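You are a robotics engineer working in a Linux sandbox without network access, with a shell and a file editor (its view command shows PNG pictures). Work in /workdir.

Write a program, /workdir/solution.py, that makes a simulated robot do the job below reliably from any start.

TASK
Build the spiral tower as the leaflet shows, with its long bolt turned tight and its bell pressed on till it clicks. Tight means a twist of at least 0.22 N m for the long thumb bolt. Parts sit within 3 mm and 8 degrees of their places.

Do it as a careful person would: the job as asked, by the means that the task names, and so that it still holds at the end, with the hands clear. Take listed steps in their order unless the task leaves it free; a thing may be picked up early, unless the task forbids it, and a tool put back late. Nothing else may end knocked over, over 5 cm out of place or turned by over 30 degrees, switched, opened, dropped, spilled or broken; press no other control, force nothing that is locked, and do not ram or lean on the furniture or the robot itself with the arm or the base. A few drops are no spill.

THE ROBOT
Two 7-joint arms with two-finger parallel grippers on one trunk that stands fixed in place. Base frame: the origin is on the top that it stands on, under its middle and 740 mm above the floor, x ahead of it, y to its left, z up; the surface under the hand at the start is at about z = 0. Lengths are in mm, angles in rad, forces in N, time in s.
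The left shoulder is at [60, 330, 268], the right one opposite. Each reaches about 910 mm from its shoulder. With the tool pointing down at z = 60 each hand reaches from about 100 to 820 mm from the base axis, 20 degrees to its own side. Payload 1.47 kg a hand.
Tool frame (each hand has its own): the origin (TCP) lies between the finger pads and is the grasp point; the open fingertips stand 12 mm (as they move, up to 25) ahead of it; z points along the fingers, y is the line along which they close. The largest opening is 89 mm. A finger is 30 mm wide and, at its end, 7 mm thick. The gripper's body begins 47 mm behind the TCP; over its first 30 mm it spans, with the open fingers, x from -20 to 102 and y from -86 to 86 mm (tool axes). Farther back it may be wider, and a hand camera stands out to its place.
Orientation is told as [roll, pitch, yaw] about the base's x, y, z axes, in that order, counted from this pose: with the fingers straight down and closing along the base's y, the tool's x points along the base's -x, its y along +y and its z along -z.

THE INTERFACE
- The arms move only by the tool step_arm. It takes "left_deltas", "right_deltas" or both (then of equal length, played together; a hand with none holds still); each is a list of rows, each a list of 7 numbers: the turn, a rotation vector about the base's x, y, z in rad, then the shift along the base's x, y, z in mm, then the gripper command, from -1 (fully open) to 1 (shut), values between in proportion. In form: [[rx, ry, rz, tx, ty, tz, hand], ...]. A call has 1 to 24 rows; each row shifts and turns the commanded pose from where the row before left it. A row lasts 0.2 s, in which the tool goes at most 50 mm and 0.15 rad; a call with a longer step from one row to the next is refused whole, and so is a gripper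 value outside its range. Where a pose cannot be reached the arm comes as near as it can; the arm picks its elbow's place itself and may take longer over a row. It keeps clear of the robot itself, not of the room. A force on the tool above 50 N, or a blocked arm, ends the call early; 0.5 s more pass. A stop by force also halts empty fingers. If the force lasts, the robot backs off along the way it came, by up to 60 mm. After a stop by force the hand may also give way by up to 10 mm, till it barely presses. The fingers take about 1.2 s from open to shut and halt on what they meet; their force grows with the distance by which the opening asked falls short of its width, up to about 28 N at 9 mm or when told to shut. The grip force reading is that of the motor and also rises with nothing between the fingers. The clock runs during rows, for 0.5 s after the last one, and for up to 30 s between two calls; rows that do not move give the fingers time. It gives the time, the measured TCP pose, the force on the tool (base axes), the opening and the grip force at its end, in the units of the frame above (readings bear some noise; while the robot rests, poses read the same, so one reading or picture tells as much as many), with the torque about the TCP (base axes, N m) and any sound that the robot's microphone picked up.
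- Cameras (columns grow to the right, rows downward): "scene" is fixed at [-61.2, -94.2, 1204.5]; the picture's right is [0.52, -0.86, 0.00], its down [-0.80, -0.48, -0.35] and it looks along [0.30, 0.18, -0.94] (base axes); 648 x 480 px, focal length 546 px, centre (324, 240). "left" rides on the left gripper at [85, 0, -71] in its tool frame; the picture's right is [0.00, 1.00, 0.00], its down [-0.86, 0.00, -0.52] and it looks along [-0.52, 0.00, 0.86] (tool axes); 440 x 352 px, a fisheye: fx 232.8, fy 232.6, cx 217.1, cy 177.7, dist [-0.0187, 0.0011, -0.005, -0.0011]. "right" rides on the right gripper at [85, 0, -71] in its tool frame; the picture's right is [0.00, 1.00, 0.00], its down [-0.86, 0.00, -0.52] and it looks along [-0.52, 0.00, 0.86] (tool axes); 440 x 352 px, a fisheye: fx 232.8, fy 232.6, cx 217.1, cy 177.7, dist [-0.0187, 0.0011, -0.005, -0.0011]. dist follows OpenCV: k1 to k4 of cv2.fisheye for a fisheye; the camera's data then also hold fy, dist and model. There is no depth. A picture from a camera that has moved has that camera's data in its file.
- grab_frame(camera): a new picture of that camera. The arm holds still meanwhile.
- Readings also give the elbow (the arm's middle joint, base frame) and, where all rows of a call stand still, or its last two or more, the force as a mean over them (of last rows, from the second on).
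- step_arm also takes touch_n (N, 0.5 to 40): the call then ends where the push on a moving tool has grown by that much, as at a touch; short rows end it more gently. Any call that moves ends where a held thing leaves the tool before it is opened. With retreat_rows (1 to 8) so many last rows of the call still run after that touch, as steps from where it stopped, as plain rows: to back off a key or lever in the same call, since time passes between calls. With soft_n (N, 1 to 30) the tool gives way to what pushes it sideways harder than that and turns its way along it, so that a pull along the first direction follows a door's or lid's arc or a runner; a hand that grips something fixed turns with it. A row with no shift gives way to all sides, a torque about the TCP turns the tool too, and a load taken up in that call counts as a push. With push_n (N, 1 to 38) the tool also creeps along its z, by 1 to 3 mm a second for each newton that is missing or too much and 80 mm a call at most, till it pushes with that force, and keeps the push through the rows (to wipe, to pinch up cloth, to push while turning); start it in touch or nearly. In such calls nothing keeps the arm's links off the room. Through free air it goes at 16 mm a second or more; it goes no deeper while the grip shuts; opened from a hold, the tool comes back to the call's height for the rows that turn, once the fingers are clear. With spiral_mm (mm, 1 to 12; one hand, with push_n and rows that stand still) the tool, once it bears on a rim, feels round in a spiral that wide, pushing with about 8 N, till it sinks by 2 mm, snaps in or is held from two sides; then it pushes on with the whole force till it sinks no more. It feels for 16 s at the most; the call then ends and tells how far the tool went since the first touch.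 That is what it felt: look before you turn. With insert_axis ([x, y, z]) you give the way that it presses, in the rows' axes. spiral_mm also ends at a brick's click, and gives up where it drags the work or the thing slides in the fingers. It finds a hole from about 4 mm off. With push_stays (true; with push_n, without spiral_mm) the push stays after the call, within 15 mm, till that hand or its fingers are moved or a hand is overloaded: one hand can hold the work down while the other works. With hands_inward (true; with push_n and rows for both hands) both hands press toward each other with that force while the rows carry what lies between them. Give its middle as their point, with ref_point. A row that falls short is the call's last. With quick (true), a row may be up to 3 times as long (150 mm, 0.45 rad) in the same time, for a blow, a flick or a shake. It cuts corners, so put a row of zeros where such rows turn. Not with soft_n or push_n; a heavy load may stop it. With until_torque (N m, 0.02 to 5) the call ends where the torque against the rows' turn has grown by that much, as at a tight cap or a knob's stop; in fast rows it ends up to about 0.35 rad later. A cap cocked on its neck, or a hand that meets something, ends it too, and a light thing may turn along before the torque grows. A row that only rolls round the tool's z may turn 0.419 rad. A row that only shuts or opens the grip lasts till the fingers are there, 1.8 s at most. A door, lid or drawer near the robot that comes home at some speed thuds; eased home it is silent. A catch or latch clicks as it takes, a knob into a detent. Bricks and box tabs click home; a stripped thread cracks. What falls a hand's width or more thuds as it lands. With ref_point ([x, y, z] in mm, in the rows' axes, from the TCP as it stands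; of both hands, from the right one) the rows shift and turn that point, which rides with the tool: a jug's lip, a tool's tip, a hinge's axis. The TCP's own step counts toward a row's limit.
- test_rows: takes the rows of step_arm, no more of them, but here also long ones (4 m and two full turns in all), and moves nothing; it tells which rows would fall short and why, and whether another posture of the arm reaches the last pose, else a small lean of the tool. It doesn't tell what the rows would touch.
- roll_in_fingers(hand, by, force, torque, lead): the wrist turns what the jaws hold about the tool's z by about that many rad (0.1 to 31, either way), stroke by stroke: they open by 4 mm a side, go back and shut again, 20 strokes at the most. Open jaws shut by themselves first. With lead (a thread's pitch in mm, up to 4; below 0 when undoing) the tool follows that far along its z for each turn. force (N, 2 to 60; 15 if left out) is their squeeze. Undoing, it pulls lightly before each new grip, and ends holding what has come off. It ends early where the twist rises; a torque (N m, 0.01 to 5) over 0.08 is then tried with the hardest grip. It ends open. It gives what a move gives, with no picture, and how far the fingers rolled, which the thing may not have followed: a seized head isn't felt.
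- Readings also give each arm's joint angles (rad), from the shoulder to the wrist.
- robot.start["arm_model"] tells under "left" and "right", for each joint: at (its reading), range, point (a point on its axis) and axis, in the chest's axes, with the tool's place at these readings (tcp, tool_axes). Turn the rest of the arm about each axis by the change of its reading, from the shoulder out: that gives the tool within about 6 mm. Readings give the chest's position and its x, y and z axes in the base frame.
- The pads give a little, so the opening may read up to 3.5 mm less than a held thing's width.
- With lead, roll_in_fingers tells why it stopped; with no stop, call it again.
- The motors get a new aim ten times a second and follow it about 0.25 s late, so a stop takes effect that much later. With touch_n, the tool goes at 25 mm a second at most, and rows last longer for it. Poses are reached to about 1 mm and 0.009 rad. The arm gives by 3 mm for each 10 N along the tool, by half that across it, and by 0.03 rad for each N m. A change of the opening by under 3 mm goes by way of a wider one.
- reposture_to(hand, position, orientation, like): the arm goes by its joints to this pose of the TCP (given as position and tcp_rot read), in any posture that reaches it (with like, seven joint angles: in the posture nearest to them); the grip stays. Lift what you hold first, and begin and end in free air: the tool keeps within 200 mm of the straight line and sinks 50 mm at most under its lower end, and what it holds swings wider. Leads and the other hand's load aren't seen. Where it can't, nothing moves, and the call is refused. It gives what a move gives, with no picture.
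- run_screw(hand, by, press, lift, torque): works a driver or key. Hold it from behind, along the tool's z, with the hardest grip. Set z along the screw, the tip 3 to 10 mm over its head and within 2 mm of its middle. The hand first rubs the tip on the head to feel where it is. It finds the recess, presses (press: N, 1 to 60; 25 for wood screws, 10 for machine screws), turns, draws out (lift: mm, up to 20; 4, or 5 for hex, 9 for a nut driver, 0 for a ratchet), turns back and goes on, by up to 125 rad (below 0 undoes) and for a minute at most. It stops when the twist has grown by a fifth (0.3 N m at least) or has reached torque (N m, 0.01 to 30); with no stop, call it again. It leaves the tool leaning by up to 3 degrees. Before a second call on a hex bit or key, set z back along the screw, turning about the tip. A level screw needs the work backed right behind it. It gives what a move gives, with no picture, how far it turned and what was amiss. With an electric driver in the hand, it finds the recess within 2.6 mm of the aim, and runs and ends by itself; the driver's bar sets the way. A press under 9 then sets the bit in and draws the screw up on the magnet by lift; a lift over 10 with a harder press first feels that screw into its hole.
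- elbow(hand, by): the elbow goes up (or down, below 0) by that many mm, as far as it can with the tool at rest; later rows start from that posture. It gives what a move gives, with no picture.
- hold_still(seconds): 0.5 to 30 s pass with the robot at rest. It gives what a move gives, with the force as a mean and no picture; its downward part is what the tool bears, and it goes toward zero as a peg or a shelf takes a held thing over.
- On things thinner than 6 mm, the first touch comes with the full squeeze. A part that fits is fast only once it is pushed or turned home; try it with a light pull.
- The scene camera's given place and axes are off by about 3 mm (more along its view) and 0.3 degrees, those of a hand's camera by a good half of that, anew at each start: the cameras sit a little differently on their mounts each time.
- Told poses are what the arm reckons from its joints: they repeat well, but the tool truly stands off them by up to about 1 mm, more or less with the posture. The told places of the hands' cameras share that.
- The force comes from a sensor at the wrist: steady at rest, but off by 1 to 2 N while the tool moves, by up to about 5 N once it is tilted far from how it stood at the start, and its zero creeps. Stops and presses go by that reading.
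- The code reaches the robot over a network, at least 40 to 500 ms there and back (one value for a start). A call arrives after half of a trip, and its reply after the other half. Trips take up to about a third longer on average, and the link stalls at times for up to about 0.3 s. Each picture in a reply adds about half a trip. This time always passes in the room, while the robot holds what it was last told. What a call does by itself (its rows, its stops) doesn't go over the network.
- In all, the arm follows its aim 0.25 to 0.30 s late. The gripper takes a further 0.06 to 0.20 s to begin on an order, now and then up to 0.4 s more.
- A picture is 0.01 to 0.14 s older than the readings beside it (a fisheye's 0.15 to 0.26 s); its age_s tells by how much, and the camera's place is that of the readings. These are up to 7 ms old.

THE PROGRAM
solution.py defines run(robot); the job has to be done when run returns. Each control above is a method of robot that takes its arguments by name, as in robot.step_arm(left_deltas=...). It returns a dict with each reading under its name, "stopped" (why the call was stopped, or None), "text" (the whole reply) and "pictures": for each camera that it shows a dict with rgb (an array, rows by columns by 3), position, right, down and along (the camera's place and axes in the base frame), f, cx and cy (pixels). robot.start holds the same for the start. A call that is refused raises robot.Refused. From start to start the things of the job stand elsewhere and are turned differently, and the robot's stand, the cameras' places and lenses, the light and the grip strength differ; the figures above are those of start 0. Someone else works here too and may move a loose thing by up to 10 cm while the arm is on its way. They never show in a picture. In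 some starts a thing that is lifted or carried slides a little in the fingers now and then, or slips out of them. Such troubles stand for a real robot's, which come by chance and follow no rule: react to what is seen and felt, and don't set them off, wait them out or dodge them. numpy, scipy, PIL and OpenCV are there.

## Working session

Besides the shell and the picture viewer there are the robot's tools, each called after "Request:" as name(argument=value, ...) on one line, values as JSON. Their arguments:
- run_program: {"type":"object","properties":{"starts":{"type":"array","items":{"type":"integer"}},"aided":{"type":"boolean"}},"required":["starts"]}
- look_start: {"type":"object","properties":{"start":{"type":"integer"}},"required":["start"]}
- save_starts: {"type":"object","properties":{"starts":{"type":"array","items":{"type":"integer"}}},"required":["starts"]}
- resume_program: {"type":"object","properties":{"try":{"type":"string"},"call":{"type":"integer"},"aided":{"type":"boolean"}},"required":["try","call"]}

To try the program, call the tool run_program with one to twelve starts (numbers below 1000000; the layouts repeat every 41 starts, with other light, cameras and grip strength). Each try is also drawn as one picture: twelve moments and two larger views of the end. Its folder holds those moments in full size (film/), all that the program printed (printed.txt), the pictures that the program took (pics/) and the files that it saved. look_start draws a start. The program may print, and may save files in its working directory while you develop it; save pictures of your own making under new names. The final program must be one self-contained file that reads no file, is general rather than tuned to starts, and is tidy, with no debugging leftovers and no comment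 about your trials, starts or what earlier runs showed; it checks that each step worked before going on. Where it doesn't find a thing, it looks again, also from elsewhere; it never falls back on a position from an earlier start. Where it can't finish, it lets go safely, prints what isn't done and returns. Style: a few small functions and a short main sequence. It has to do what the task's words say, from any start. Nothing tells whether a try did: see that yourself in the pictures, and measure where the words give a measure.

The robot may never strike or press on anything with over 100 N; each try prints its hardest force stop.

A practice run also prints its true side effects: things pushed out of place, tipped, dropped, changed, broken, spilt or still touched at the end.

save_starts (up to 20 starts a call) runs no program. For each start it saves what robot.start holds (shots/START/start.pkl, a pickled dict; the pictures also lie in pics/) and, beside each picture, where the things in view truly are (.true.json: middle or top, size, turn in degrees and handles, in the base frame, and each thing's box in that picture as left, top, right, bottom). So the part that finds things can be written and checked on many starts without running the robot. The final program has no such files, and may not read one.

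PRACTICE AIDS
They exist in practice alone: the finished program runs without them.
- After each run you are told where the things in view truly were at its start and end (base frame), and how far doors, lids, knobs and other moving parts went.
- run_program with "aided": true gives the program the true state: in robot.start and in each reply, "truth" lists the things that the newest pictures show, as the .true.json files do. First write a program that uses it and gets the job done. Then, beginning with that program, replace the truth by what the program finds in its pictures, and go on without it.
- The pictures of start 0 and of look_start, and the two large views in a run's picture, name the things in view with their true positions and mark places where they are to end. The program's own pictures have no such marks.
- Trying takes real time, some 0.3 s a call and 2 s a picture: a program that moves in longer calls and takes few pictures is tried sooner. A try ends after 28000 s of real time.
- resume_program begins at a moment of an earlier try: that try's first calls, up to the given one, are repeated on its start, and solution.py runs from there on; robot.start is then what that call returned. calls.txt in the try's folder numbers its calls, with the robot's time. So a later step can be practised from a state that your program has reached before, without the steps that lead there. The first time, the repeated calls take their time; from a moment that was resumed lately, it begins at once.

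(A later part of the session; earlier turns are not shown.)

```bash
cd /workdir; cat src/a_shapes.py src/b_parts.py
```

```text
import copy
import functools
import itertools
from dataclasses import dataclass, replace
from typing import NamedTuple

import cv2
import numpy as np
from scipy.spatial import ConvexHull
from scipy.spatial.transform import Rotation

PI = np.pi
UP = np.array([0.0, 0.0, 1.0])


# ---------------------------------------------------------------- poses

def pose(x=0.0, y=0.0, z=0.0, yaw=0.0, pitch=0.0, roll=0.0):
    T = np.eye(4)
    T[:3, :3] = Rotation.from_euler("xyz", [roll, pitch, yaw]).as_matrix()
    T[:3, 3] = x, y, z
    return T


def inv(T):
    return np.linalg.inv(T)


def apply(T, points):
    return np.asarray(points) @ T[:3, :3].T + T[:3, 3]


def nudged(T, twist):
    """T shifted by twist[:3] and turned about its own origin by twist[3:], in base axes."""
    N = T.copy()
    N[:3, :3] = Rotation.from_rotvec(twist[3:]).as_matrix() @ T[:3, :3]
    N[:3, 3] += twist[:3]
    return N


def twist_between(A, B):
    return np.r_[B[:3, 3] - A[:3, 3], Rotation.from_matrix(B[:3, :3] @ A[:3, :3].T).as_rotvec()]


def raised(T, height):
    return pose(z=height) @ T


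def at_least(T, level):
    return raised(T, max(0, level - T[2, 3]))


def wrap(angle):
    return (angle + PI) % (2 * PI) - PI


def heading(T):
    return np.arctan2(T[1, 0], T[0, 0])


def norm(v):
    return np.linalg.norm(v, axis=-1)


# ---------------------------------------------------------------- shapes

def loft(sections, closed=False):
    """Outward triangles of the solid through a row of equally long loops."""
    a = np.asarray(sections, float)
    b = np.roll(a, -1, 0)
    caps = []
    if not closed:
        caps = [[s[0], s[i], s[i + 1]] for s in (a[0][::-1], a[-1]) for i in range(1, len(s) - 1)]
        a, b = a[:-1], b[:-1]
    c, d = np.roll(a, -1, 1), np.roll(b, -1, 1)
    tris = np.concatenate([np.stack(t, 2).reshape(-1, 3, 3) for t in ((a, c, d), (a, d, b))]
                          + [np.reshape(caps, (-1, 3, 3))])
    return tris if np.linalg.det(tris).sum() > 0 else tris[:, ::-1]


def lathe(profile, sides=32, x=0.0, y=0.0):
    """The solid swept by a loop of (radius, height) about an upright axis."""
    angles = PI / 2 + np.arange(sides) * 2 * PI / sides
    return loft([[(x + r * np.cos(a), y + r * np.sin(a), z) for r, z in profile] for a in angles], True)


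def ring(inner, outer, z0, z1, **where):
    return lathe([(inner, z0), (outer, z0), (outer, z1), (inner, z1)], **where)


def box(x0, x1, y0, y1, z0, z1):
    return loft([[(x0, y0, z), (x1, y0, z), (x1, y1, z), (x0, y1, z)] for z in (z0, z1)])


class Shape:
    """Triangles, and points along the edges at which a picture can show a line."""

    def __init__(self, *solids, spacing=1.5):
        tris = np.concatenate(solids)
        normals = np.cross(tris[:, 1] - tris[:, 0], tris[:, 2] - tris[:, 0])
        keep = norm(normals) > 1e-6
        self.tris, self.normals = tris[keep], normals[keep] / norm(normals[keep])[:, None]
        self.corners = np.unique(self.tris.reshape(-1, 3).round(3), axis=0)
        faces, rows = {}, []
        for tri, normal in zip(self.tris.round(3) + 0.0, self.normals):
            for a, b in zip(tri, np.roll(tri, 1, 0)):
                faces[(*a, *b)] = normal
        for ends, left in faces.items():
            right = faces.get(ends[3:] + ends[:3])
            if right is not None and ends[:3] < ends[3:] and left @ right < 0.998:
                a, b = np.reshape(ends, (2, 3))
                count = max(1, round(norm(b - a) / spacing))
                rows += [(a + (b - a) * (i + 0.5) / count, (b - a) / norm(b - a), left, right)
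                         for i in range(count)]
        self.points, self.tangents, self.left, self.right = np.swapaxes(rows, 0, 1)
        self.sharp = np.sum(self.left * self.right, 1) < 0.8


# ---------------------------------------------------------------- the parts

def boss(bore, z):
    """A bored and chamfered hexagon, 6 high and 22 across the flats, which face along x."""
    sections = []
    for i in range(24):
        angle, swell = PI / 2 + i * PI / 12, 1 / np.cos((i % 4 - 2) * PI / 12)
        profile = (bore, 0), (11 * swell, 0), (11 * swell, 4.7), (9.8 * swell, 5.9), (bore + 1.2, 5.9), (bore, 4.7)
        sections.append([(r * np.cos(angle), r * np.sin(angle), z + up) for r, up in profile])
    return loft(sections, True)


def star(z0, z1):
    """The bolt's knob, with two of its six lobes along y."""
    outline = [(r, PI / 2 + i * PI / 3 + turn) for i in range(6) for r, turn in ((16.8, -0.1), (16.8, 0.1), (13.6, PI / 6))]
    return loft([[(0, 0, z) if axis else (r * np.cos(a), r * np.sin(a), z)
                  for axis, z in ((True, z0), (False, z0), (False, z1), (True, z1))] for r, a in outline], True)


def board(length, width, height, corner=8.0):
    outline = [(sx * (length / 2 - corner) + corner * np.cos(a), sy * (width / 2 - corner) + corner * np.sin(a))
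               for k, (sx, sy) in enumerate([(1, 1), (-1, 1), (-1, -1), (1, -1)])
               for a in (k + np.linspace(0, 1, 5)) * PI / 2]
    return loft([[(x, y, z) for x, y in outline] for z in (0, height)])


def half_turn(r0, r1, z0, z1):
    """A strip that sinks by one ramp's height on its way round the -x side."""
    return loft([[(-r * np.sin(PI * t), r * np.cos(PI * t), z + RAMP_RISE * (1 - t))
                  for r, z in ((r0, z0), (r1, z0), (r1, z1), (r0, z1))] for t in np.linspace(0, 1, 19)])


def trough(y0, y1, z0, z1):
    """A strip that slopes along the chute."""
    return loft([[(x, y, z + fall) for y, z in ((y0, z0), (y1, z0), (y1, z1), (y0, z1))]
                 for x, fall in ((-32.7, 0), (32.7, -4.8))])


def all_round(z, depth, width, count=12):
    return [Grip((0, 0, z), PI * i / count, depth, width) for i in range(count)]


class Grip(NamedTuple):
    """Where the pads meet a part: their middle, the way they close, how far they reach past it."""
    point: tuple
    angle: float
    depth: float
    width: float
    fits: bool = True   # false for a grip that only serves to move the part about


@dataclass(eq=False)
class Kind:
    name: str
    colour: str
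    shape: Shape
    turns: int           # how often it looks the same in a full turn; 0 if its turn does not matter
    grips: list = ()
    socket: float = 6.0  # how deep it goes onto or into its seat
    coats: list = ()     # colour and triangles of each piece, if not all of one colour
    push: float = 14.0   # the force with which it is seated

    def __post_init__(self):
        self.coats = self.coats or [(self.colour, self.shape.tris)]


RAMP_RISE, BOARD_TOP, TRAY_FLOOR, BOLT_LENGTH = 12.0, 22.0, 4.0, 141.5
TOWER, WELL = pose(-40, 13, BOARD_TOP), pose(60, -32, BOARD_TOP)
RING = pose(yaw=2 * PI / 3) @ pose(45)

BOARD = board(224, 156, BOARD_TOP)
BOSSES = np.concatenate([apply(TOWER, boss(2.6, 0)), box(-18.7, 0.7, -36.8, -27.2, BOARD_TOP, BOARD_TOP + 5),
                         apply(WELL, ring(4.7, 9.5, 0, 6))])
BASE = Kind("base", "wood", Shape(BOARD, BOSSES, spacing=2), 1, coats=[("wood", BOARD), ("black", BOSSES)])
DRUM = Kind("foot drum", "orange", Shape(ring(4.4, 20, 0, 24), boss(4.4, 24)), 6, all_round(18, 8, 39.5))
CUP = Kind("catch cup", "white", Shape(
    lathe([(10, 0), (34.4, 0), (34.4, 15), (31.2, 15), (31.2, 3), (10, 3)], 48)), 0, all_round(10, 6, 68.5))
CHUTE = Kind("chute", "orange", Shape(
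    trough(-10.6, -8, 24, 34), trough(8, 10.6, 24, 34), trough(-9, 9, 24.2, 26.5), box(-19, 11, -10, 10, 0, 21)), 1,
    [Grip((-3, 0, 24), PI / 2, 9, 21), Grip((0, 0, 27), 0, 4, 65.4, False)])
GREEN = Kind("green ramp", "green", Shape(
    ring(4.4, 18, 0, RAMP_RISE), boss(4.4, RAMP_RISE),
    half_turn(34.7, 37.2, 0.3, 10), half_turn(53.2, 55.3, 0.3, 10), half_turn(35.5, 54.5, 0.5, 2),
    *[apply(pose(yaw=a), box(17, 35, -4.3, 4.3, 8.5, 11.9)) for a in (5 * PI / 6, 7 * PI / 6)]), 1,
    [Grip((0, 0, 15), PI * i / 3, 2.8, 22) for i in range(3)])
WHITE = replace(GREEN, name="white ramp", colour="white", coats=())
BRACKET = Kind("funnel bracket", "orange", Shape(
    ring(3.4, 17.1, 0, 22), apply(RING, box(-30, -12, -8, 8, 17, 21.9)),
    apply(RING, lathe([(9.3, 16), (15, 16), (15, 22), (10.4, 22), (9.3, 20.9)]))), 1, all_round(15, 7, 34))
COLLAR = Kind("brass collar", "brass", Shape(ring(3.7, 13.3, 0, 8)), 0, all_round(5, 3.5, 26.3), 0, push=4)
SHAFT, KNOB = lathe([(0, 0), (2, 0), (2.7, 1.5), (2.7, BOLT_LENGTH), (0, BOLT_LENGTH)], 16), star(BOLT_LENGTH, 158)
BOLT = Kind("thumb bolt", "black", Shape(SHAFT, KNOB), 0, [Grip((0, 0, 150), PI / 2, 11, 33)], BOLT_LENGTH,
            [("black", KNOB), ("steel", SHAFT)], push=4)
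POST = Kind("bell post", "black", Shape(lathe(
    [(0, 0), (3.7, 0), (4.4, 0.8), (4.4, 12.7), (6.6, 12.7), (6.6, 35), (2.6, 35), (2.6, 42.3), (0, 42.3)], 24)), 0,
    all_round(29, 6, 13.5), 12.7, push=10)
FUNNEL = Kind("funnel", "white", Shape(
    lathe([(6.8, 0), (8.8, 0), (8.8, 8), (24.4, 23), (24.4, 32.3), (21, 32.3), (21, 24), (6.8, 9)])), 0,
    all_round(28, 5, 48.5), 8, [("white", ring(17, 24, 26, 32))], push=8)
BELL = Kind("bell", "brass", Shape(lathe(
    [(0, 7.7), (6.6, 7.7), (6.6, 15), (15.3, 5), (15.3, 0), (16.6, 0), (16.5, 5), (15.9, 9.5), (13.8, 13.5), (9.7, 17),
     (5.9, 18.5), (5.9, 29.5), (0, 29.5)])), 0, all_round(25, 5.5, 12.2), 7, push=30)
KINDS = [BASE, *[GREEN] * 4, *[WHITE] * 3, CUP, FUNNEL, DRUM, CHUTE, BRACKET, COLLAR, BELL, BOLT, POST]

LEAFLET_WIDTH, LEAFLET_LEAN = 400.0, 0.52
LEAFLET = np.concatenate([apply(pose(pitch=LEAFLET_LEAN), box(0, 5, -LEAFLET_WIDTH / 2, LEAFLET_WIDTH / 2, z, z + 15))
                          for z in range(0, 305, 15)])
TRAY = Kind("tray", "blue", Shape(
    box(-150, 150, -146, 146, 0, TRAY_FLOOR), *[box(x, x + 3, -146, 146, 0, 9) for x in (-150, 147)],
    *[box(-147, 147, y, y + 3, 0, 9) for y in (-146, 143)], spacing=4), 4)
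HOLDERS = np.concatenate([lathe([(0, 0), (r, 0), (r, top), (0, top)], 12, 99, y)
                          for y, r, top in ((104, 15, 14), (-38, 11, 20), (-110, 14, 48))])
ROBOT_FEET = np.concatenate([lathe([(0, 0), (r, 0), (r, top), (0, top)], 16, 60, y)
                             for y in (-330, 330) for r, top in ((65, 12), (51, 330))] + [box(-70, 55, -50, 50, 0, 330)])

# The leaflet's steps: each part, the part that receives it, and its place in the base's frame.
RAMPS = [(WHITE if i % 2 else GREEN, raised(TOWER, 24 + i * RAMP_RISE) @ pose(yaw=i * PI)) for i in range(7)]
TOP = raised(TOWER, 24 + 7 * RAMP_RISE)
STEPS = [(DRUM, BASE, TOWER), (CUP, BASE, WELL), (CHUTE, BASE, pose(-5, -32, BOARD_TOP)),
         *[(kind, below, place) for (kind, place), below in zip(RAMPS, [DRUM] + [kind for kind, _ in RAMPS])],
         (BRACKET, GREEN, TOP), (COLLAR, BRACKET, raised(TOP, 22)), (BOLT, COLLAR, raised(TOP, 30 - BOLT_LENGTH)),
         (POST, BASE, raised(WELL, 6 - 12.7)), (FUNNEL, BRACKET, raised(TOP @ RING, 22 - 8.5)),
         (BELL, POST, raised(WELL, 6 + 22.3 - 7.7))]
```

```bash
cd /workdir; cat src/c_vision.py src/d_find.py
```

```text
# ---------------------------------------------------------------- pictures

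class View:
    """A picture from a hand's fisheye camera; hidden holds triangles that block its sight."""

    def __init__(self, picture, arm, hidden=()):
        self.lens, self.arm, self.hidden = picture, arm, list(hidden)
        self.told = np.eye(4)
        axes = np.column_stack([picture[k] for k in ("right", "down", "along")])
        self.told[:3, :3] = Rotation.from_matrix(axes).as_matrix()
        self.told[:3, 3] = picture["position"]
        self.frame = self.told @ arm.mount
        self.rgb = cv2.GaussianBlur(picture["rgb"].astype(np.float32), (0, 0), 0.6)
        self.tone = 40 * np.log(self.rgb + 40)
        gy, gx = np.gradient(self.tone, axis=(0, 1))
        xx, xy, yy = (cv2.GaussianBlur((a * b).sum(2), (0, 0), 0.7) for a, b in ((gx, gx), (gx, gy), (gy, gy)))
        self.grain = np.dstack([xx - yy, 2 * xy]) / (xx + yy + 4)[..., None]

    @property
    def eye(self):
        return self.frame[:3, 3]

    def project(self, points):
        p = (points - self.eye) @ self.frame[:3, :3]
        r = np.maximum(norm(p[..., :2]), 1e-9)
        angle = np.minimum(np.arctan2(r, p[..., 2]), 1.3)
        bent = angle * np.polyval([*self.lens["dist"][::-1], 1], angle ** 2)
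        scale = (bent / r)[..., None] * (self.lens["f"], self.lens["fy"])
        return p[..., :2] * scale + (self.lens["cx"], self.lens["cy"])

    def shows(self, pixels):
        off = pixels - (self.lens["cx"], self.lens["cy"])
        return (norm(off) < 222) & np.all((pixels > 3) & (pixels < np.array(self.rgb.shape[1::-1]) - 4), -1)

    def covered(self, points, tris):
        """Which of the points lie behind one of the triangles."""
        tris = tris - self.eye
        tris = tris[np.linalg.det(tris) < -1e-3]
        rays = (points - self.eye) * (1 - 0.6 / norm(points - self.eye))[:, None]
        a, b, c = np.linalg.inv(tris).transpose(2, 0, 1).astype(np.float32) @ rays.T.astype(np.float32)
        return ((a > 0) & (b > 0) & (c > 0) & (a + b + c > 1)).any(0)

    def edges(self, shape, T):
        """Indices of the shape's edge points that can be seen when it stands at T."""
        rays = shape.points - apply(inv(T), self.eye)
        left, right = np.sum(rays * shape.left, 1) < 0, np.sum(rays * shape.right, 1) < 0
        index = np.flatnonzero((left ^ right) | (left & shape.sharp))
        index = index[self.shows(self.project(apply(T, shape.points[index])))]
        for tris in [*self.hidden, apply(T, shape.tris)]:
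            index = index[~self.covered(apply(T, shape.points[index]), tris)]
        return index

    def across(self, shape, T, index):
        """Pixels of edge points, and the picture's unit vectors across those edges."""
        pixels = self.project(apply(T, shape.points[index]))
        along = self.project(apply(T, shape.points[index] + 0.5 * shape.tangents[index])) - pixels
        return pixels, along[:, ::-1] * (1, -1) / np.maximum(norm(along), 1e-6)[:, None]

    def agreement(self, pixels, normals):
        """Mean over edge points of how clearly the picture shows a line of their direction (up to 1)."""
        grain = cv2.remap(self.grain, pixels.astype(np.float32), None, cv2.INTER_LINEAR)
        nx, ny = normals.T
        return np.sum(grain[..., 0] * (nx * nx - ny * ny) + grain[..., 1] * 2 * nx * ny, -1) / (len(nx) + 10)

    def gaps(self, pixels, normals, reach):
        """How far across each edge the picture's own line lies, and the weight that it deserves."""
        steps = np.arange(-reach - 1, reach + 1.01, 0.5)
        spots = pixels[:, None] + steps[:, None] * normals[:, None]
        along = (normals[:, ::-1] * (1, -1))[:, None]
        tone = sum(cv2.remap(self.tone, (spots + k * along).astype(np.float32), None, cv2.INTER_CUBIC)
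                   for k in (-1, 0, 1)) / 3
        slope = norm(tone[:, 2:] - tone[:, :-2])
        before, peak, after = slope[:, :-2], slope[:, 1:-1], slope[:, 2:]
        clear = peak ** 2 / (peak ** 2 + 4.0) * ((peak >= before) & (peak > after))
        gap = steps[2:-2] + 0.25 * (before - after) / np.minimum(before - 2 * peak + after, -1e-6)
        best = np.arange(len(pixels)), np.argmax(clear * np.exp(-2 * (steps[2:-2] / reach) ** 2), 1)
        gap = np.clip(gap[best], -reach, reach)
        return gap, clear[best] / (1 + (gap / (0.35 * reach)) ** 2) ** 2

    def equations(self, shape, T, reach):
        """For each visible edge point: its place, pixels moved per mm of shift, gap and weight."""
        index = self.edges(shape, T)
        if not len(index):
            return np.zeros((0, 3)), np.zeros((0, 3)), np.zeros(0), np.zeros(0)
        points = apply(T, shape.points[index])
        pixels, normals = self.across(shape, T, index)
        slope = np.stack([np.sum((self.project(points + 0.1 * e) - pixels) * normals, 1) / 0.1
                          for e in np.eye(3)], 1)
        return (points, slope, *self.gaps(pixels, normals, reach))


def match(view, shape, T):
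    """How well the picture shows the shape at T, from about 0 to 1."""
    index = view.edges(shape, T)
    if not len(index):
        return 0.0
    pixels, normals = view.across(shape, T, index)
    return view.agreement(pixels[None], normals)[0]


def shuffle(view, shape, T, span, turn, ways=np.eye(3)[:2]):
    """The best pose on a grid of shifts along two ways and of turns about the upright."""
    index = view.edges(shape, T)
    if not len(index):
        return T
    shifts = np.array(list(itertools.product(np.linspace(-span, span, 15), repeat=2))) @ ways
    best = []
    for angle in np.linspace(-turn, turn, 7 if turn else 1):
        turned = nudged(T, [0, 0, 0, 0, 0, angle])
        pixels = view.project(apply(turned, shape.points[index]) + shifts[:, None])
        scores = view.agreement(pixels, view.across(shape, turned, index)[1])
        best.append((scores.max(), *shifts[scores.argmax()], 0, 0, angle))
    return nudged(T, max(best)[1:])


def refine(views, shape, T, doubt, expected=None, reaches=(4, 3, 3, 2, 2, 2)):
    """The pose at which the shape's edges lie on the pictures' lines.

    doubt tells how far (mm and rad, base axes) it may be from the expected pose."""
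    expected = T if expected is None else expected
    stiffness = np.diag(1 / np.square(doubt))
    for reach in reaches:
        H, b = stiffness.copy(), stiffness @ twist_between(T, expected)
        for view in views:
            points, slope, gap, weight = view.equations(shape, T, reach)
            J = np.c_[slope, np.cross(points - T[:3, 3], slope)]
            H += J.T @ (J * weight[:, None])
            b += J.T @ (weight * gap)
        T = nudged(T, np.linalg.solve(H, b))
    return T


def calibrate(views, shape, T):
    """How a camera really sits on its hand, and where the shape lies, from views all round it."""
    doubt = np.array([30, 30, 0.5, 1e-3, 1e-3, 0.3, 3, 3, 3, 0.007, 0.007, 0.007])
    total = np.zeros(12)
    for reach in (10, 8, 8, 6, 6, 4, 3, 3, 2, 2):
        H, b = np.diag(1 / doubt ** 2), -total / doubt ** 2
        for view in views:
            view.frame = view.told @ nudged(np.eye(4), total[6:])
            points, slope, gap, weight = view.equations(shape, T, reach)
            axes = view.frame[:3, :3]
            J = np.c_[slope, np.cross(points - T[:3, 3], slope),
                      -slope @ axes, -np.cross(points - view.eye, slope) @ axes]
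            H += J.T @ (J * weight[:, None])
            b += J.T @ (weight * gap)
        step = np.linalg.solve(H, b)
        T, total = nudged(T, step[:6]), total + step
    return nudged(np.eye(4), total[6:]), T


# ---------------------------------------------------------------- finding things from above

CELL, MAP_LEVEL = 2.0, 8.0
MAP_CORNER, MAP_SIZE = np.array([-200.0, -1100.0]), np.array([1200, 2100])


def fill(canvas, polygons, values):
    for polygon, value in zip(np.round(np.asarray(polygons)[..., ::-1] * 8).astype(np.int32), values):
        cv2.fillConvexPoly(canvas, polygon, value, cv2.LINE_8, 3)
    return canvas


def square(size):
    return np.ones((int(size) // 2 * 2 + 1,) * 2, np.uint8)


def median(light, size):
    return cv2.medianBlur((light * 45).astype(np.uint8), size) / 45


def ramp_up(value, low, high):
    return np.clip((value - low) / (high - low), 0, 1)


def overlap(sure, outline):
    """Shared area of a colour and an outline over their joint area, counted near the outline."""
    shared = np.sum(sure * outline)
    return shared / (outline.sum() + np.sum(sure * cv2.dilate(outline, square(9))) - shared)


class Plan:
    """A view laid flat on the table, with how surely each cell shows each colour."""

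    def __init__(self, view):
        self.view = view
        cells = np.moveaxis(np.indices((MAP_SIZE / CELL).astype(int)), 0, -1)
        self.places = np.dstack([cells * CELL + MAP_CORNER, np.full(cells.shape[:2], MAP_LEVEL)])
        pixels = view.project(self.places)
        self.steep = (view.eye[2] - MAP_LEVEL) / norm(self.places - view.eye)
        self.seen = view.shows(pixels) & (self.steep > 0.45)
        for tris in view.hidden:
            self.seen[self.seen] = ~view.covered(self.places[self.seen], tris)
        self.seen = cv2.erode(self.seen.astype(np.uint8), square(5)) > 0
        r, g, b = np.log(cv2.remap(view.rgb, pixels.astype(np.float32), None, cv2.INTER_LINEAR) + 8).transpose(2, 0, 1)
        self.warmth, self.light = r - b, (r + g + b) / 3
        self.colours = {name: sure * self.seen for name, sure in self.sort(r - b, g - (r + b) / 2).items()}

    def sort(self, warm, green):
        grey = ramp_up(warm, -0.4, -0.2) * ramp_up(warm, 0.45, 0.3) * ramp_up(green, 0.3, 0.15)
        table = self.seen & (grey > 0.9)
        table = table if table.sum() > 500 else self.seen
        tint = warm - np.quantile(warm[table], 0.3)
        table = table & (tint < 0.06)
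        ground = median(np.where(table, self.light, np.median(self.light[table])), 71)
        around, near = median(self.light, 27), median(self.light, 9)
        gold = ramp_up(green - 0.13 * warm, 0.02, 0.06) * ramp_up(warm, 0.1, 0.3) * ramp_up(green - warm, 0.1, -0.1)
        orange = np.maximum(ramp_up(warm, 0.75, 0.95), ramp_up(warm, 0.25, 0.5) * ramp_up(green, 0.03, -0.02))
        return {"green": ramp_up(green, 0.4, 0.7) * ramp_up(green - warm, 0, 0.2),
                "blue": ramp_up(warm, -0.3, -0.45) * ramp_up(green, 0.3, 0.15),
                "brass": cv2.dilate(gold, square(3)) * 0.7 + 0.3 * gold,
                "orange": orange * (1 - gold),
                "wood": ramp_up(warm, 0.25, 0.4) * ramp_up(warm, 1.1, 0.95) * ramp_up(green, 0.25, 0.18),
                "white": grey * ramp_up(self.light - ground + 2 * np.clip(tint, -0.05, 0.12), 0.1, 0.35),
                "black": ramp_up(around - self.light, 0.4, 0.75) * ramp_up(abs(warm), 0.65, 0.4) * (green < 0.3),
                "steel": ramp_up(abs(self.light - near), 0.05, 0.25) * ramp_up(warm, -0.55, -0.35) * (warm < 0.3)}

    def cast(self, points):
        """The cells at which these points appear."""
        eye = self.view.eye
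        flat = eye[:2] + (points[..., :2] - eye[:2]) * (eye[2] - MAP_LEVEL) / (eye[2] - points[..., 2:])
        return (flat - MAP_CORNER) / CELL

    def outline(self, tris, corner, size):
        """The share of each cell of a window that the triangles cover."""
        tris = tris[np.linalg.det(tris - self.view.eye) < 0]
        fine = fill(np.zeros(np.multiply(size, 3), np.uint8), (self.cast(tris) - corner) * 3 + 1, itertools.repeat(1))
        return cv2.resize(fine.astype(np.float32), tuple(size[::-1]), interpolation=cv2.INTER_AREA)

    def without(self, parts):
        """A copy in which these parts have no colour."""
        taken = np.zeros(self.seen.shape, np.uint8)
        for part in parts:
            fill(taken, self.cast(part.tris), itertools.repeat(1))
        free, rest = cv2.dilate(taken, square(5)) == 0, copy.copy(self)
        rest.colours = {name: sure * free for name, sure in self.colours.items()}
        return rest

    def blobs(self, colour):
        """Middle and half size (cells) of each patch of a colour."""
        mask = cv2.morphologyEx((self.colours[colour] > 0.5).astype(np.uint8), cv2.MORPH_CLOSE, square(3))
        stats = cv2.connectedComponentsWithStats(mask)[2][1:]
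        return [(np.array([top + h // 2, left + w // 2]), max(w, h) // 2, area)
                for left, top, w, h, area in stats if area * CELL ** 2 > 70]

    def best_pose(self, kind, rest, middle, half):
        """The pose near a patch at which a part explains most of its colour, and how well (0 to 1)."""
        eye, anchor = self.view.eye, apply(rest, kind.coats[0][1].reshape(-1, 3))
        anchor = (anchor.min(0) + anchor.max(0)) / 2
        spot = eye[:2] + (middle * CELL + MAP_CORNER - eye[:2]) * (eye[2] - anchor[2]) / (eye[2] - MAP_LEVEL)
        centred = pose(-anchor[0], -anchor[1]) @ rest
        size = norm(apply(centred, kind.shape.corners)[:, :2]).max()
        span = 2 * PI / (kind.turns or 1) if kind.turns or abs(rest[2, 2]) < 0.99 else 0
        best, slack = (-np.inf, 0.0, rest), half // 2 + 4
        for yaw in np.linspace(0, span, int(span * size / 6) + 1, endpoint=False):
            T = pose(*spot, 0, yaw) @ centred
            cells = self.cast(apply(T, kind.shape.corners))
            corner = np.floor(cells.min(0)).astype(int) - 4
            extent = np.ceil(cells.max(0)).astype(int) + 5 - corner
            if np.any(corner < slack) or np.any(corner + extent + slack > self.seen.shape):
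                continue
            window = tuple(slice(c - slack, c + e + slack) for c, e in zip(corner, extent))
            layers = [(self.colours[colour][window], self.outline(apply(T, tris), corner, extent))
                      for colour, tris in kind.coats]
            gain = sum(cv2.matchTemplate((sure - 0.4 * self.seen[window]).astype(np.float32), outline, cv2.TM_CCORR)
                       for sure, outline in layers)
            if gain.max() > best[0]:
                i, j = np.unravel_index(gain.argmax(), gain.shape)
                share = np.prod([overlap(sure[i:i + extent[0], j:j + extent[1]], outline) for sure, outline in layers])
                best = gain.max(), share ** (1 / len(layers)), pose((i - slack) * CELL, (j - slack) * CELL) @ T
        return best[1:]

    def sightings(self, kind, rests, heights):
        """(overlap, part) for each place at which a part of this kind could lie."""
        least = 0.1 * np.prod(np.sort(np.ptp(kind.coats[0][1].reshape(-1, 3), axis=0))[1:]) / CELL ** 2
        found, plan = [], self
        for _ in range(2):
            for (middle, half, area), rest in itertools.product(plan.blobs(kind.colour), rests):
                rest = raised(rest, heights.floor(middle * CELL + MAP_CORNER) * (kind not in (BASE, TRAY)))
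                share, T = plan.best_pose(kind, rest, middle, half) if area > least else (0, None)
                if share > 0.3:
                    found.append((share, Part(kind, T)))
            plan = self.without([part for _, part in found])
        return found


def border(plans, axis, start, end):
    """The clearest long straight line on the bare table between two places on a base axis, or None."""
    steps = []
    for plan in plans:
        busy = ~plan.seen | (sum(plan.colours[c] for c in ("blue", "green", "orange")) > 0.3)
        bare = (cv2.dilate(busy.astype(np.uint8), square(11)) == 0) & (plan.places[..., 0] > 150)
        bare &= (plan.places[..., 0] < 650) if axis else (abs(plan.places[..., 1]) < 800)
        shade = np.stack([plan.light, 3 * plan.warmth])
        step = np.roll(shade, 2, axis + 1) - np.roll(shade, -2, axis + 1)
        middle = np.ma.median(np.ma.array(step, mask=np.stack([~bare] * 2)), 2 - axis)
        steps.append(abs(middle.filled(0)).sum(0) * (bare.sum(1 - axis) > 60))
    places = np.arange(len(steps[0])) * CELL + MAP_CORNER[axis]
    score = np.max(steps, 0) * ((places - start) * (places - end) < 0)
    lines = places[score > max(0.15, 0.5 * score.max())]
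    return min(lines, key=lambda line: abs(line - start), default=None)


def find_leaflet(plans):
    """Where the lower edge of the leaflet stands: the broad pale patch at the far side of the table."""
    paper = sum(p.colours["white"] * p.steep for p in plans) / (sum(p.seen * p.steep for p in plans) + 1e-6)
    half = int(LEAFLET_WIDTH / 2 / CELL)
    pattern = np.full((30, 2 * half + 40), -1, np.float32)
    pattern[15:, 20:-20] = 1
    score = cv2.filter2D(paper.astype(np.float32), -1, pattern)
    score *= (abs(plans[0].places[..., 0] - 520) < 110) & (abs(plans[0].places[..., 1]) < 400)
    return pose(*plans[0].places[np.unravel_index(score.argmax(), score.shape)][:2])


def resting_poses(kind):
    """The ways in which a part can lie on a level surface, the usual one first."""
    volumes = np.linalg.det(kind.shape.tris)
    middle = volumes @ kind.shape.tris.sum(1) / 4 / volumes.sum()
    faces = ConvexHull(kind.shape.corners).equations
    heights = -faces[:, :3] @ middle - faces[:, 3]
    downs = [] if kind is BOLT else [-UP]
    for down, height in sorted(zip(faces[:, :3], heights), key=lambda face: face[1]):
        stable = np.all(faces[:, :3] @ (middle + height * down) + faces[:, 3] < 0.01)
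        if kind.turns != 1:
            down = np.array([-norm(down[:2]), 0, down[2]])
        if stable and all(down @ other < 0.85 for other in downs):
            downs.append(down)
    poses = []
    for down in downs:
        T = pose(pitch=-np.arccos(np.clip(-down[2], -1, 1))) @ pose(yaw=PI - np.arctan2(down[1], down[0] - 1e-9))
        poses.append(raised(T, -apply(T, kind.shape.corners)[:, 2].min()))
    return poses


class Part:
    def __init__(self, kind, T):
        self.kind, self.T, self.seated, self.lost = kind, T, False, False
        self.move, self.failed = None, []

    @property
    def tris(self):
        return apply(self.T, self.kind.shape.tris)

    @property
    def middle(self):
        return apply(self.T, self.kind.shape.corners.min(0) / 2 + self.kind.shape.corners.max(0) / 2)

    def overlaps(self, other):
        a, b = (cv2.convexHull(p.tris.reshape(-1, 3)[:, :2].astype(np.float32)) for p in (self, other))
        return cv2.intersectConvexConvex(a, b)[0] > 0.6 * min(cv2.contourArea(a), cv2.contourArea(b))


def polish(view, kind, T, span=5):
    """A rough pose, shifted and turned on the level until it fits the picture's lines."""
    turn = 0.02 if kind in (BASE, BOLT, TRAY) else 0.12 * bool(kind.turns or T[2, 2] < 0.9)
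    return refine([view], kind.shape, shuffle(view, kind.shape, T, span, turn), [3, 3, 0.05, 1e-3, 1e-3, 0.1])


def spot(plans, kinds, known, heights, fallen=False):
    """Parts of the wanted kinds (one entry each) that the plans show apart from the known ones."""
    found, wanted = [], list(kinds)
    for colour in dict.fromkeys(kind.colour for kind in wanted):
        options = []
        for plan in (plan.without(known + found) for plan in plans):
            for kind in dict.fromkeys(kind for kind in wanted if kind.colour == colour):
                rests = resting_poses(kind)
                for share, part in plan.sightings(kind, rests if fallen else rests[:1], heights):
                    if heights.walls.enclose(part.middle):
                        part.T = polish(plan.view, kind, part.T)
                        options.append((share * match(plan.view, kind.shape, part.T), part))
        note(colour, [(p.kind.name[:7], int(p.middle[0]), int(p.middle[1]), int(q*100)) for q, p in sorted(options, key=lambda o: -o[0]) if q > .15])  # DEV
        for quality, part in sorted(options, key=lambda option: -option[0]):
            if quality > 0.13 and part.kind in wanted and not any(p.kind.colour == colour and part.overlaps(p) for p in found):
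                wanted.remove(part.kind)
                found.append(part)
    return found
```

```bash
cd /workdir; cat src/e_arm.py src/f_plan.py
```

```text
# ---------------------------------------------------------------- the hand and the room round it

DOWN = np.diag([-1.0, 1.0, -1.0, 1.0])
CAMERA = np.array([85.0, 0.0, -71.0])
FULLY_OPEN, PLAY = 89.0, 9.0
BODY = [(-38, 38, -62, 62, -250, -45), (40, 104, -25, 25, -110, -48), (-78, -40, -25, 25, -180, -120)]


class Trouble(Exception):
    """A step did not go as it should."""


def fingertip(opening):
    """How far the fingers reach ahead of the TCP; they swing forward as they close."""
    return np.sqrt(55 ** 2 - (35.5 - (FULLY_OPEN - opening) / 2) ** 2) - 30


def finger_boxes(opening, tip):
    """Pads, ribs and knuckles as (x0, x1, y0, y1, z0, z1) in the tool frame."""
    y = opening / 2
    one = [(-15, 15, y, y + 7, tip - 40, tip), (-7, 7, y + 7, y + 14, tip - 45, tip - 9),
           (-19, 19, y, y + 42, -80, tip - 42)]
    return [b for x0, x1, y0, y1, z0, z1 in one for b in ((x0, x1, y0, y1, z0, z1), (x0, x1, -y1, -y0, z0, z1))]


def hand_tris(T, opening):
    return apply(T, np.concatenate([box(*b) for b in finger_boxes(opening, fingertip(opening)) + BODY[:1]]))


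@functools.lru_cache(None)
def hand_points(width, play):
    """Points that fill the fingers and the rest of a hand that is about to close on this width."""
    def filled(boxes, spacing):
        return np.array([p for b in boxes for p in itertools.product(
            *[np.linspace(lo, hi, int((hi - lo) / spacing) + 2) for lo, hi in np.reshape(b, (3, 2))])])
    boxes = finger_boxes(width + play, fingertip(width))
    return filled(boxes[:4], 4.5), filled(boxes[4:] + BODY, 18)


class Heights:
    """The height of whatever stands on each square millimetre of the table."""

    def __init__(self, solids, walls):
        tris = np.concatenate(solids)
        tris = tris[np.cross(tris[:, 1] - tris[:, 0], tris[:, 2] - tris[:, 0])[:, 2] > 1e-3]
        tris = tris[np.argsort(tris[..., 2].max(1))]
        exact = fill(np.zeros(MAP_SIZE, np.float32), tris[..., :2] - MAP_CORNER, tris[..., 2].max(1).tolist())
        front, right = (np.array([walls.front, walls.right]) - MAP_CORNER).astype(int)
        exact[front:] = exact[:, :right] = 2000
        self.walls, self.near, self.wide = walls, cv2.dilate(exact, square(3)), cv2.dilate(exact, square(21))

    def at(self, points, wide=False):
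        cells = np.clip(np.round(points[..., :2] - MAP_CORNER), 0, MAP_SIZE - 1).astype(int)
        return (self.wide if wide else self.near)[cells[..., 0], cells[..., 1]]

    def floor(self, point):
        """The level on which a loose part lies here: that of the table, of a tray or of the base."""
        around = point[:2] + 12 * np.array(list(itertools.product((-1, 0, 1), repeat=2)))
        height = np.median(self.at(around))
        return 0.0 if height < 2 else TRAY_FLOOR if height < BOARD_TOP - 1 else BOARD_TOP

    def above(self, points, wide=False):
        """The least height of these points over what is below them."""
        return np.min(points[..., 2] - self.at(points, wide))

    def passes(self, points):
        """Whether these points are high enough to travel, also over a loose part that was moved unseen."""
        return self.above(points, wide=True) > 14 and points[:, 2].min() > 45

    def under_hand(self, T, width):
        """The room left under a hand that stands at T, a little more open than the width."""
        fingers, body = hand_points(round(width), PLAY)
        return min(self.above(apply(T, fingers)), self.above(apply(T, body), wide=True) - 4)


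class Walls(NamedTuple):
    right: float
    left: float
    front: float

    def enclose(self, point):
        return self.right < point[1] < self.left and 0 < point[0] < self.front


# ---------------------------------------------------------------- the arms

class Arm:
    def __init__(self, robot, side):
        self.robot, self.side, self.mount = robot, side, np.eye(4)
        self.model = {key: np.array(value, float) for key, value in robot.start["arm_model"][side].items()}
        self.chest = pose(*robot.start["chest position"])
        self.shoulder = apply(self.chest, self.model["point"][0])
        self.outward = np.sign(self.shoulder[1])
        self.home = pose(*self.shoulder[:2], 550) @ pose(260, yaw=PI) @ DOWN
        self.command, self.load, self.neighbour, self.solved = -1.0, None, None, {}
        self.read(robot.start)

    def read(self, reply):
        roll, pitch, yaw = reply[self.side + "_tcp_rot"]
        self.T = pose(*reply[self.side + "_position"], yaw, pitch, roll) @ DOWN
        self.q = np.array(reply[self.side + "_joint angles"])
        self.width, self.reply = reply[self.side + "_gripper_width"], reply
        return reply.get("stopped")

    def chain(self, q):
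        """The tool's pose, and a point on and the axis of each joint, at these joint angles."""
        m, R, t, points, axes = self.model, np.eye(3), self.chest[:3, 3], [], []
        for turn, point, axis in zip(Rotation.from_rotvec(m["axis"] * (q - m["at"])[:, None]).as_matrix(),
                                     m["point"], m["axis"]):
            points.append(R @ point + t)
            axes.append(R @ axis)
            R, t = R @ turn, points[-1] - R @ turn @ point
        T = np.eye(4)
        T[:3, :3], T[:3, 3] = R @ m["tool_axes"].T, R @ m["tcp"] + t
        return T, np.array(points), np.array(axes)

    def bend(self, T):
        """Joint angles, elbow straight up, that put the TCP and the tool's z as in T; the roll is left open."""
        wrist = T[:3, 3] - 247 * T[:3, 2] - self.shoulder
        q = np.array([np.arctan2(wrist[1], wrist[0]) * self.model["axis"][0, 2], 0, 0, 2, 0, 1.2, 0])
        for _ in range(25):
            now, points, axes = self.chain(q)
            miss = np.r_[(T[:3, 3] - now[:3, 3]) / 300, T[:3, 2] - now[:3, 2]]
            if norm(miss) < 2e-3:
                return q
            J = np.c_[np.cross(axes, now[:3, 3] - points) / 300, np.cross(axes, now[:3, 2])].T * (1, 1, 0, 1, 1, 1, 0)
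            step = np.linalg.solve(J.T @ J + 1e-3 * np.eye(7), J.T @ miss)
            q = q + step * min(1, 0.5 / abs(step).max())
        return None

    def solve(self, T):
        """Joint angles for a tool pose that is well within reach, else None."""
        key = tuple(np.round(np.r_[T[:3, 3], 200 * T[:3, 2]]))
        if key not in self.solved:
            q = self.bend(T) if norm(T[:3, 3] - 247 * T[:3, 2] - self.shoulder) < 730 else None
            self.solved[key] = None if q is None else (q, *self.chain(q))
        if self.solved[key] is None:
            return None
        q, now, _, axes = self.solved[key]
        q = np.r_[q[:6], np.arctan2(np.cross(now[:3, 0], T[:3, 0]) @ axes[6], now[:3, 0] @ T[:3, 0])]
        low, high = np.transpose([(-2.6, 2.6), (-1.2, 1.8), (-1, 1), (0.65, 3.06), (-1.3, 1.3), (0.2, 2.7), (-2.85, 2.85)])
        return q if np.all((low < q) & (q < high)) else None

    def balls(self, q):
        """Centres and radii of balls that enclose the arm, from the shoulder to the camera."""
        T, at, _ = self.chain(q)
        centres = [at[0], (at[0] + at[2]) / 2, at[3], (at[3] + at[4]) / 2, at[4], at[6], *apply(T, [(0, 0, -70), CAMERA])]
        return np.array(centres), np.array([118, 110, 88, 75, 62, 55, 80, 35])

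    def clear(self, q, heights):
        """Whether elbow, forearm and wrist are clear of the room, and the whole arm of the other one at its home."""
        (centres, radii), (others, their_radii) = self.balls(q), self.neighbour
        rim = np.array([(np.cos(a), np.sin(a), -0.6) for a in np.arange(12) * PI / 6])
        return (heights.above(centres[2:6, None] + radii[2:6, None, None] * rim, wide=True) > 0
                and np.all(norm(centres[:, None] - others) > radii[:, None] + their_radii))

    def reaches(self, T, heights, rise=0):
        """Whether the arm can hold the tool at T and at a rise above it."""
        postures = (self.solve(raised(T, z)) for z in {0, rise})
        return all(q is not None and self.clear(q, heights) for q in postures)

    def outline(self):
        """Points of the hand and of what it holds, in the tool frame."""
        points = hand_points(round(self.width), 0)
        return np.concatenate([points[0][::3], points[1]] + (
            [apply(self.load.held, self.load.kind.shape.points[::3])] if self.load else []))

    def rows(self, rows, **options):
        """Runs rows of (shift, turn); tells why they were stopped, if they were."""
        rows = [[*map(float, row[3:]), *map(float, row[:3]), self.command] for row in rows]
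        for first in range(0, len(rows), 24):
            stopped = self.read(self.robot.step_arm(**{self.side + "_deltas": rows[first:first + 24]}, **options))
            if stopped:
                return stopped
        return None

    def line(self, T, step=20.0, **options):
        """Moves the tool straight to T."""
        twist = twist_between(self.T, T)
        count = int(max(norm(twist[:3]) / step, norm(twist[3:]) / 0.08)) + 1
        return self.rows([twist / count] * count, **options)

    def move(self, T, step=25.0, **options):
        """Moves the tool straight to T through what should be free air."""
        stopped = self.line(T, step, **options)
        if stopped or norm(self.T[:3, 3] - T[:3, 3]) > 6:
            raise Trouble(stopped or "the hand fell short")

    def settle(self, T, point=(0, 0, 0)):
        """Moves to T and corrects until a point that rides with the tool is closely there."""
        for _ in range(4):
            self.move(T, 12)
            if norm((apply(T, point) - apply(self.T, point)) * (1, 1, 0.3)) < 0.35:
                break

    def grip(self, opening):
        self.command = float(np.clip(1 - 2 * opening / FULLY_OPEN, -1, 1))
        self.rows([np.zeros(6)])

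    def level(self, start, goal, heights):
        """The lowest level at which the joints can swing from above one pose to above another, or None."""
        outline = self.outline()
        for level in np.arange(min(start[2, 3], goal[2, 3]), max(start[2, 3], goal[2, 3], 330) + 60, 15):
            first, last = (self.solve(at_least(T, level)) for T in (start, goal))
            if start is self.T:
                first = self.q if first is None or self.solve(start) is None else self.q + first - self.solve(start)
            if first is not None and last is not None and all(
                    heights.passes(apply(self.chain(q)[0], outline)) and (self.clear(q, heights) or norm(q - first) < 0.4)
                    for q in np.linspace(first, last, int(abs(last - first).max() / 0.05) + 2)):
                return level
        return None

    def swing(self, goal, level):
        """Up, across by the joints and down: the elbow then stays where the plan has it."""
        above = at_least(goal, level)
        if level > self.T[2, 3] + 2:
            self.move(at_least(self.T, level))
        try:
            stopped = self.read(self.robot.reposture_to(
                hand=self.side, position=above[:3, 3].tolist(), like=self.solve(above).tolist(),
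                orientation=Rotation.from_matrix((above @ DOWN)[:3, :3]).as_euler("xyz").tolist()))
        except self.robot.Refused as refusal:
            stopped = str(refusal)
        if stopped:
            raise Trouble(stopped)
        if level > goal[2, 3] + 2:
            self.move(goal)

    def go(self, goal, heights):
        """Travels to a pose, directly or by way of a place nearer to the shoulder."""
        detours = [[pose(*self.shoulder[:2], z, bearing) @ pose(reach, yaw=PI) @ DOWN]
                   for z, reach, bearing in itertools.product((200, 320), (380, 290), (0, 0.5, -0.5, 1, -1))]
        for stops in [[]] + detours:
            levels = []
            for start, stop in zip([self.T] + stops, stops + [goal]):
                levels.append(None if None in levels else self.level(start, stop, heights))
            if None not in levels:
                for stop, level in zip(stops + [goal], levels):
                    self.swing(stop, level)
                return
        raise Trouble("there is no clear way")

    def look(self, others=()):
        """A picture taken at rest; the hand and the other given triangles are known to block it."""
        self.rows([np.zeros(6)])
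        picture = self.robot.grab_frame(camera=self.side)["pictures"][self.side]
        return View(picture, self, [hand_tris(self.T, self.width), ROBOT_FEET, *others])


# ---------------------------------------------------------------- choosing grips

LOOK_HEIGHT, HOVER = 70.0, 24.0
LEANS = np.radians([0, 15, -15, 25, -25, 35, -35, 45, -45, 60, -60, 75, -75, 90, -90])


class Move(NamedTuple):
    cost: float
    arm: Arm
    hold: np.ndarray    # the tool's pose in the part's frame
    width: float
    fits: bool          # whether the part can go onto its seat in this grip
    goal: np.ndarray = None


def seats_well(kind, hold):
    """Most parts are seated with an upright hand; the bolt with a leaning one whose camera sees its tip."""
    lean = np.arctan2(hold[2, 0], -hold[2, 2])
    return -0.85 < lean < -0.55 if kind is BOLT else abs(lean) < 0.1


def holds(part, heights):
    """(cost, hold, width, fits) for each way in which a hand could close on the part as it lies."""
    for grip, flip, lean in itertools.product(part.kind.grips, (0, PI), LEANS):
        turn = pose(*grip.point, grip.angle - PI / 2 + flip, lean) @ DOWN
        slopes = (part.T @ turn)[2, :3]
        tilt = np.arccos(np.clip(-slopes[2], -1, 1))
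        if tilt > 0.95 or abs(slopes[1]) > 0.45:
            continue
        for side in (0, 7, 12) if tilt > 0.2 else (0,):
            T = part.T @ turn @ pose(side * np.sign(slopes[0]), 0, grip.depth - fingertip(grip.width))
            lift = max(0, 0.2 - heights.under_hand(T, grip.width))
            x, _, z = apply(inv(raised(T, lift)) @ part.T, grip.point)
            if abs(x) < 13.5 and fingertip(grip.width) - z > min(1.5, grip.depth - 1):
                cost = 2 * tilt + 2 * lift / grip.depth + side / 20 + (not grip.fits) / 2
                yield cost, inv(part.T) @ raised(T, lift), grip.width, grip.fits and seats_well(part.kind, turn)
                break


def strain(arm, T):
    """How awkward a pose is for the arm."""
    q = arm.solve(T)
    return max(0, abs(q[6]) - 2.2) + 2 * max(0, 1.1 - q[3], q[3] - 2.9) + abs(q[4]) / 2 + abs(q[0]) / 4


def pickups(part, arms, heights):
    """The moves that pick the part up, best first; those like one that has failed come later."""
    options = []
    for (cost, hold, width, fits), arm in itertools.product(holds(part, heights), arms):
        T = part.T @ hold
        if arm.reaches(T, heights, LOOK_HEIGHT):
            away = twist_between(arm.T, raised(T, LOOK_HEIGHT))
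            cost += strain(arm, T) + min(norm(away[:3]) / 60 + 2 * norm(away[3:]), 0.7)
            cost += sum(0.4 + (norm(twist_between(hold, old.hold)[3:]) < 0.6) for old in part.failed if old.arm is arm)
            options.append(Move(cost, arm, hold, width, fits))
    return sorted(options, key=lambda move: move.cost)


def deliveries(move, goals, heights, rise):
    """The move, completed by each of the goals at which its hand can let go."""
    for goal in goals:
        T = goal @ move.hold
        if move.arm.reaches(T, heights, rise):
            room = heights.under_hand(T, move.width)
            turn = abs(move.arm.solve(T)[6] - move.arm.q[6]) / 8 if move.arm.load else 0
            if room > 0:
                yield move._replace(cost=move.cost + strain(move.arm, T) + turn + max(0, 1 - room / 8), goal=goal)


def best_seating(move, kind, seat, heights):
    """The move, completed by the best of the turns in which the part suits its seat; or None."""
    count = kind.turns or 24
    goals = [seat @ pose(yaw=2 * PI * i / count) for i in range(count)]
    return cheapest(deliveries(move, goals, heights, kind.socket + HOVER))


def cheapest(moves):
    return min(filter(None, moves), key=lambda move: move.cost, default=None)


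def direct_move(part, seat, arms, heights, cleared):
    """The best move that takes the part straight to its seat, or None; cleared is the map without the part."""
    best = None
    for move in pickups(part, arms, heights):
        if move.fits and (best is None or move.cost < best.cost):
            best = cheapest([best, best_seating(move, part.kind, seat, cleared)])
    return best


def free_places(part, heights, rest):
    """Poses in which the part would rest on a bare level patch, the nearest to the arms' best reach first."""
    rest = pose(*-apply(rest, part.kind.shape.corners.mean(0))[:2]) @ rest
    points = apply(rest, part.kind.shape.points[::2])
    spots = itertools.product(range(212, 521, 28), range(-560, 561, 28))
    for x, y in sorted(spots, key=lambda spot: norm(spot - part.middle[:2]) + 2 * abs(spot[0] - 370) + abs(spot[1])):
        for yaw in np.arange(8) * PI / 4 + heading(part.T @ inv(rest)):
            floor = heights.at(apply(pose(x, y, 0, yaw), points), wide=True)
            if floor.max() < TRAY_FLOOR + 0.1 and np.ptp(floor) < 0.1:
                yield pose(x, y, floor[0], yaw) @ rest


def staging_move(part, seat, arms, heights, cleared):
    """A move that lays the part where it can be taken to its seat, or None."""
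    moves = pickups(part, arms, heights)[:40]
    places = itertools.islice(free_places(part, cleared, resting_poses(part.kind)[0]), 1500 * bool(moves))
    options = (cheapest(done for move in moves for done in deliveries(move, [place], cleared, HOVER + 30)) for place in places)
    for move in itertools.islice(filter(None, options), 100):
        if direct_move(Part(part.kind, move.goal), seat, arms, cleared, cleared):
            return move._replace(fits=False)
    return None
```

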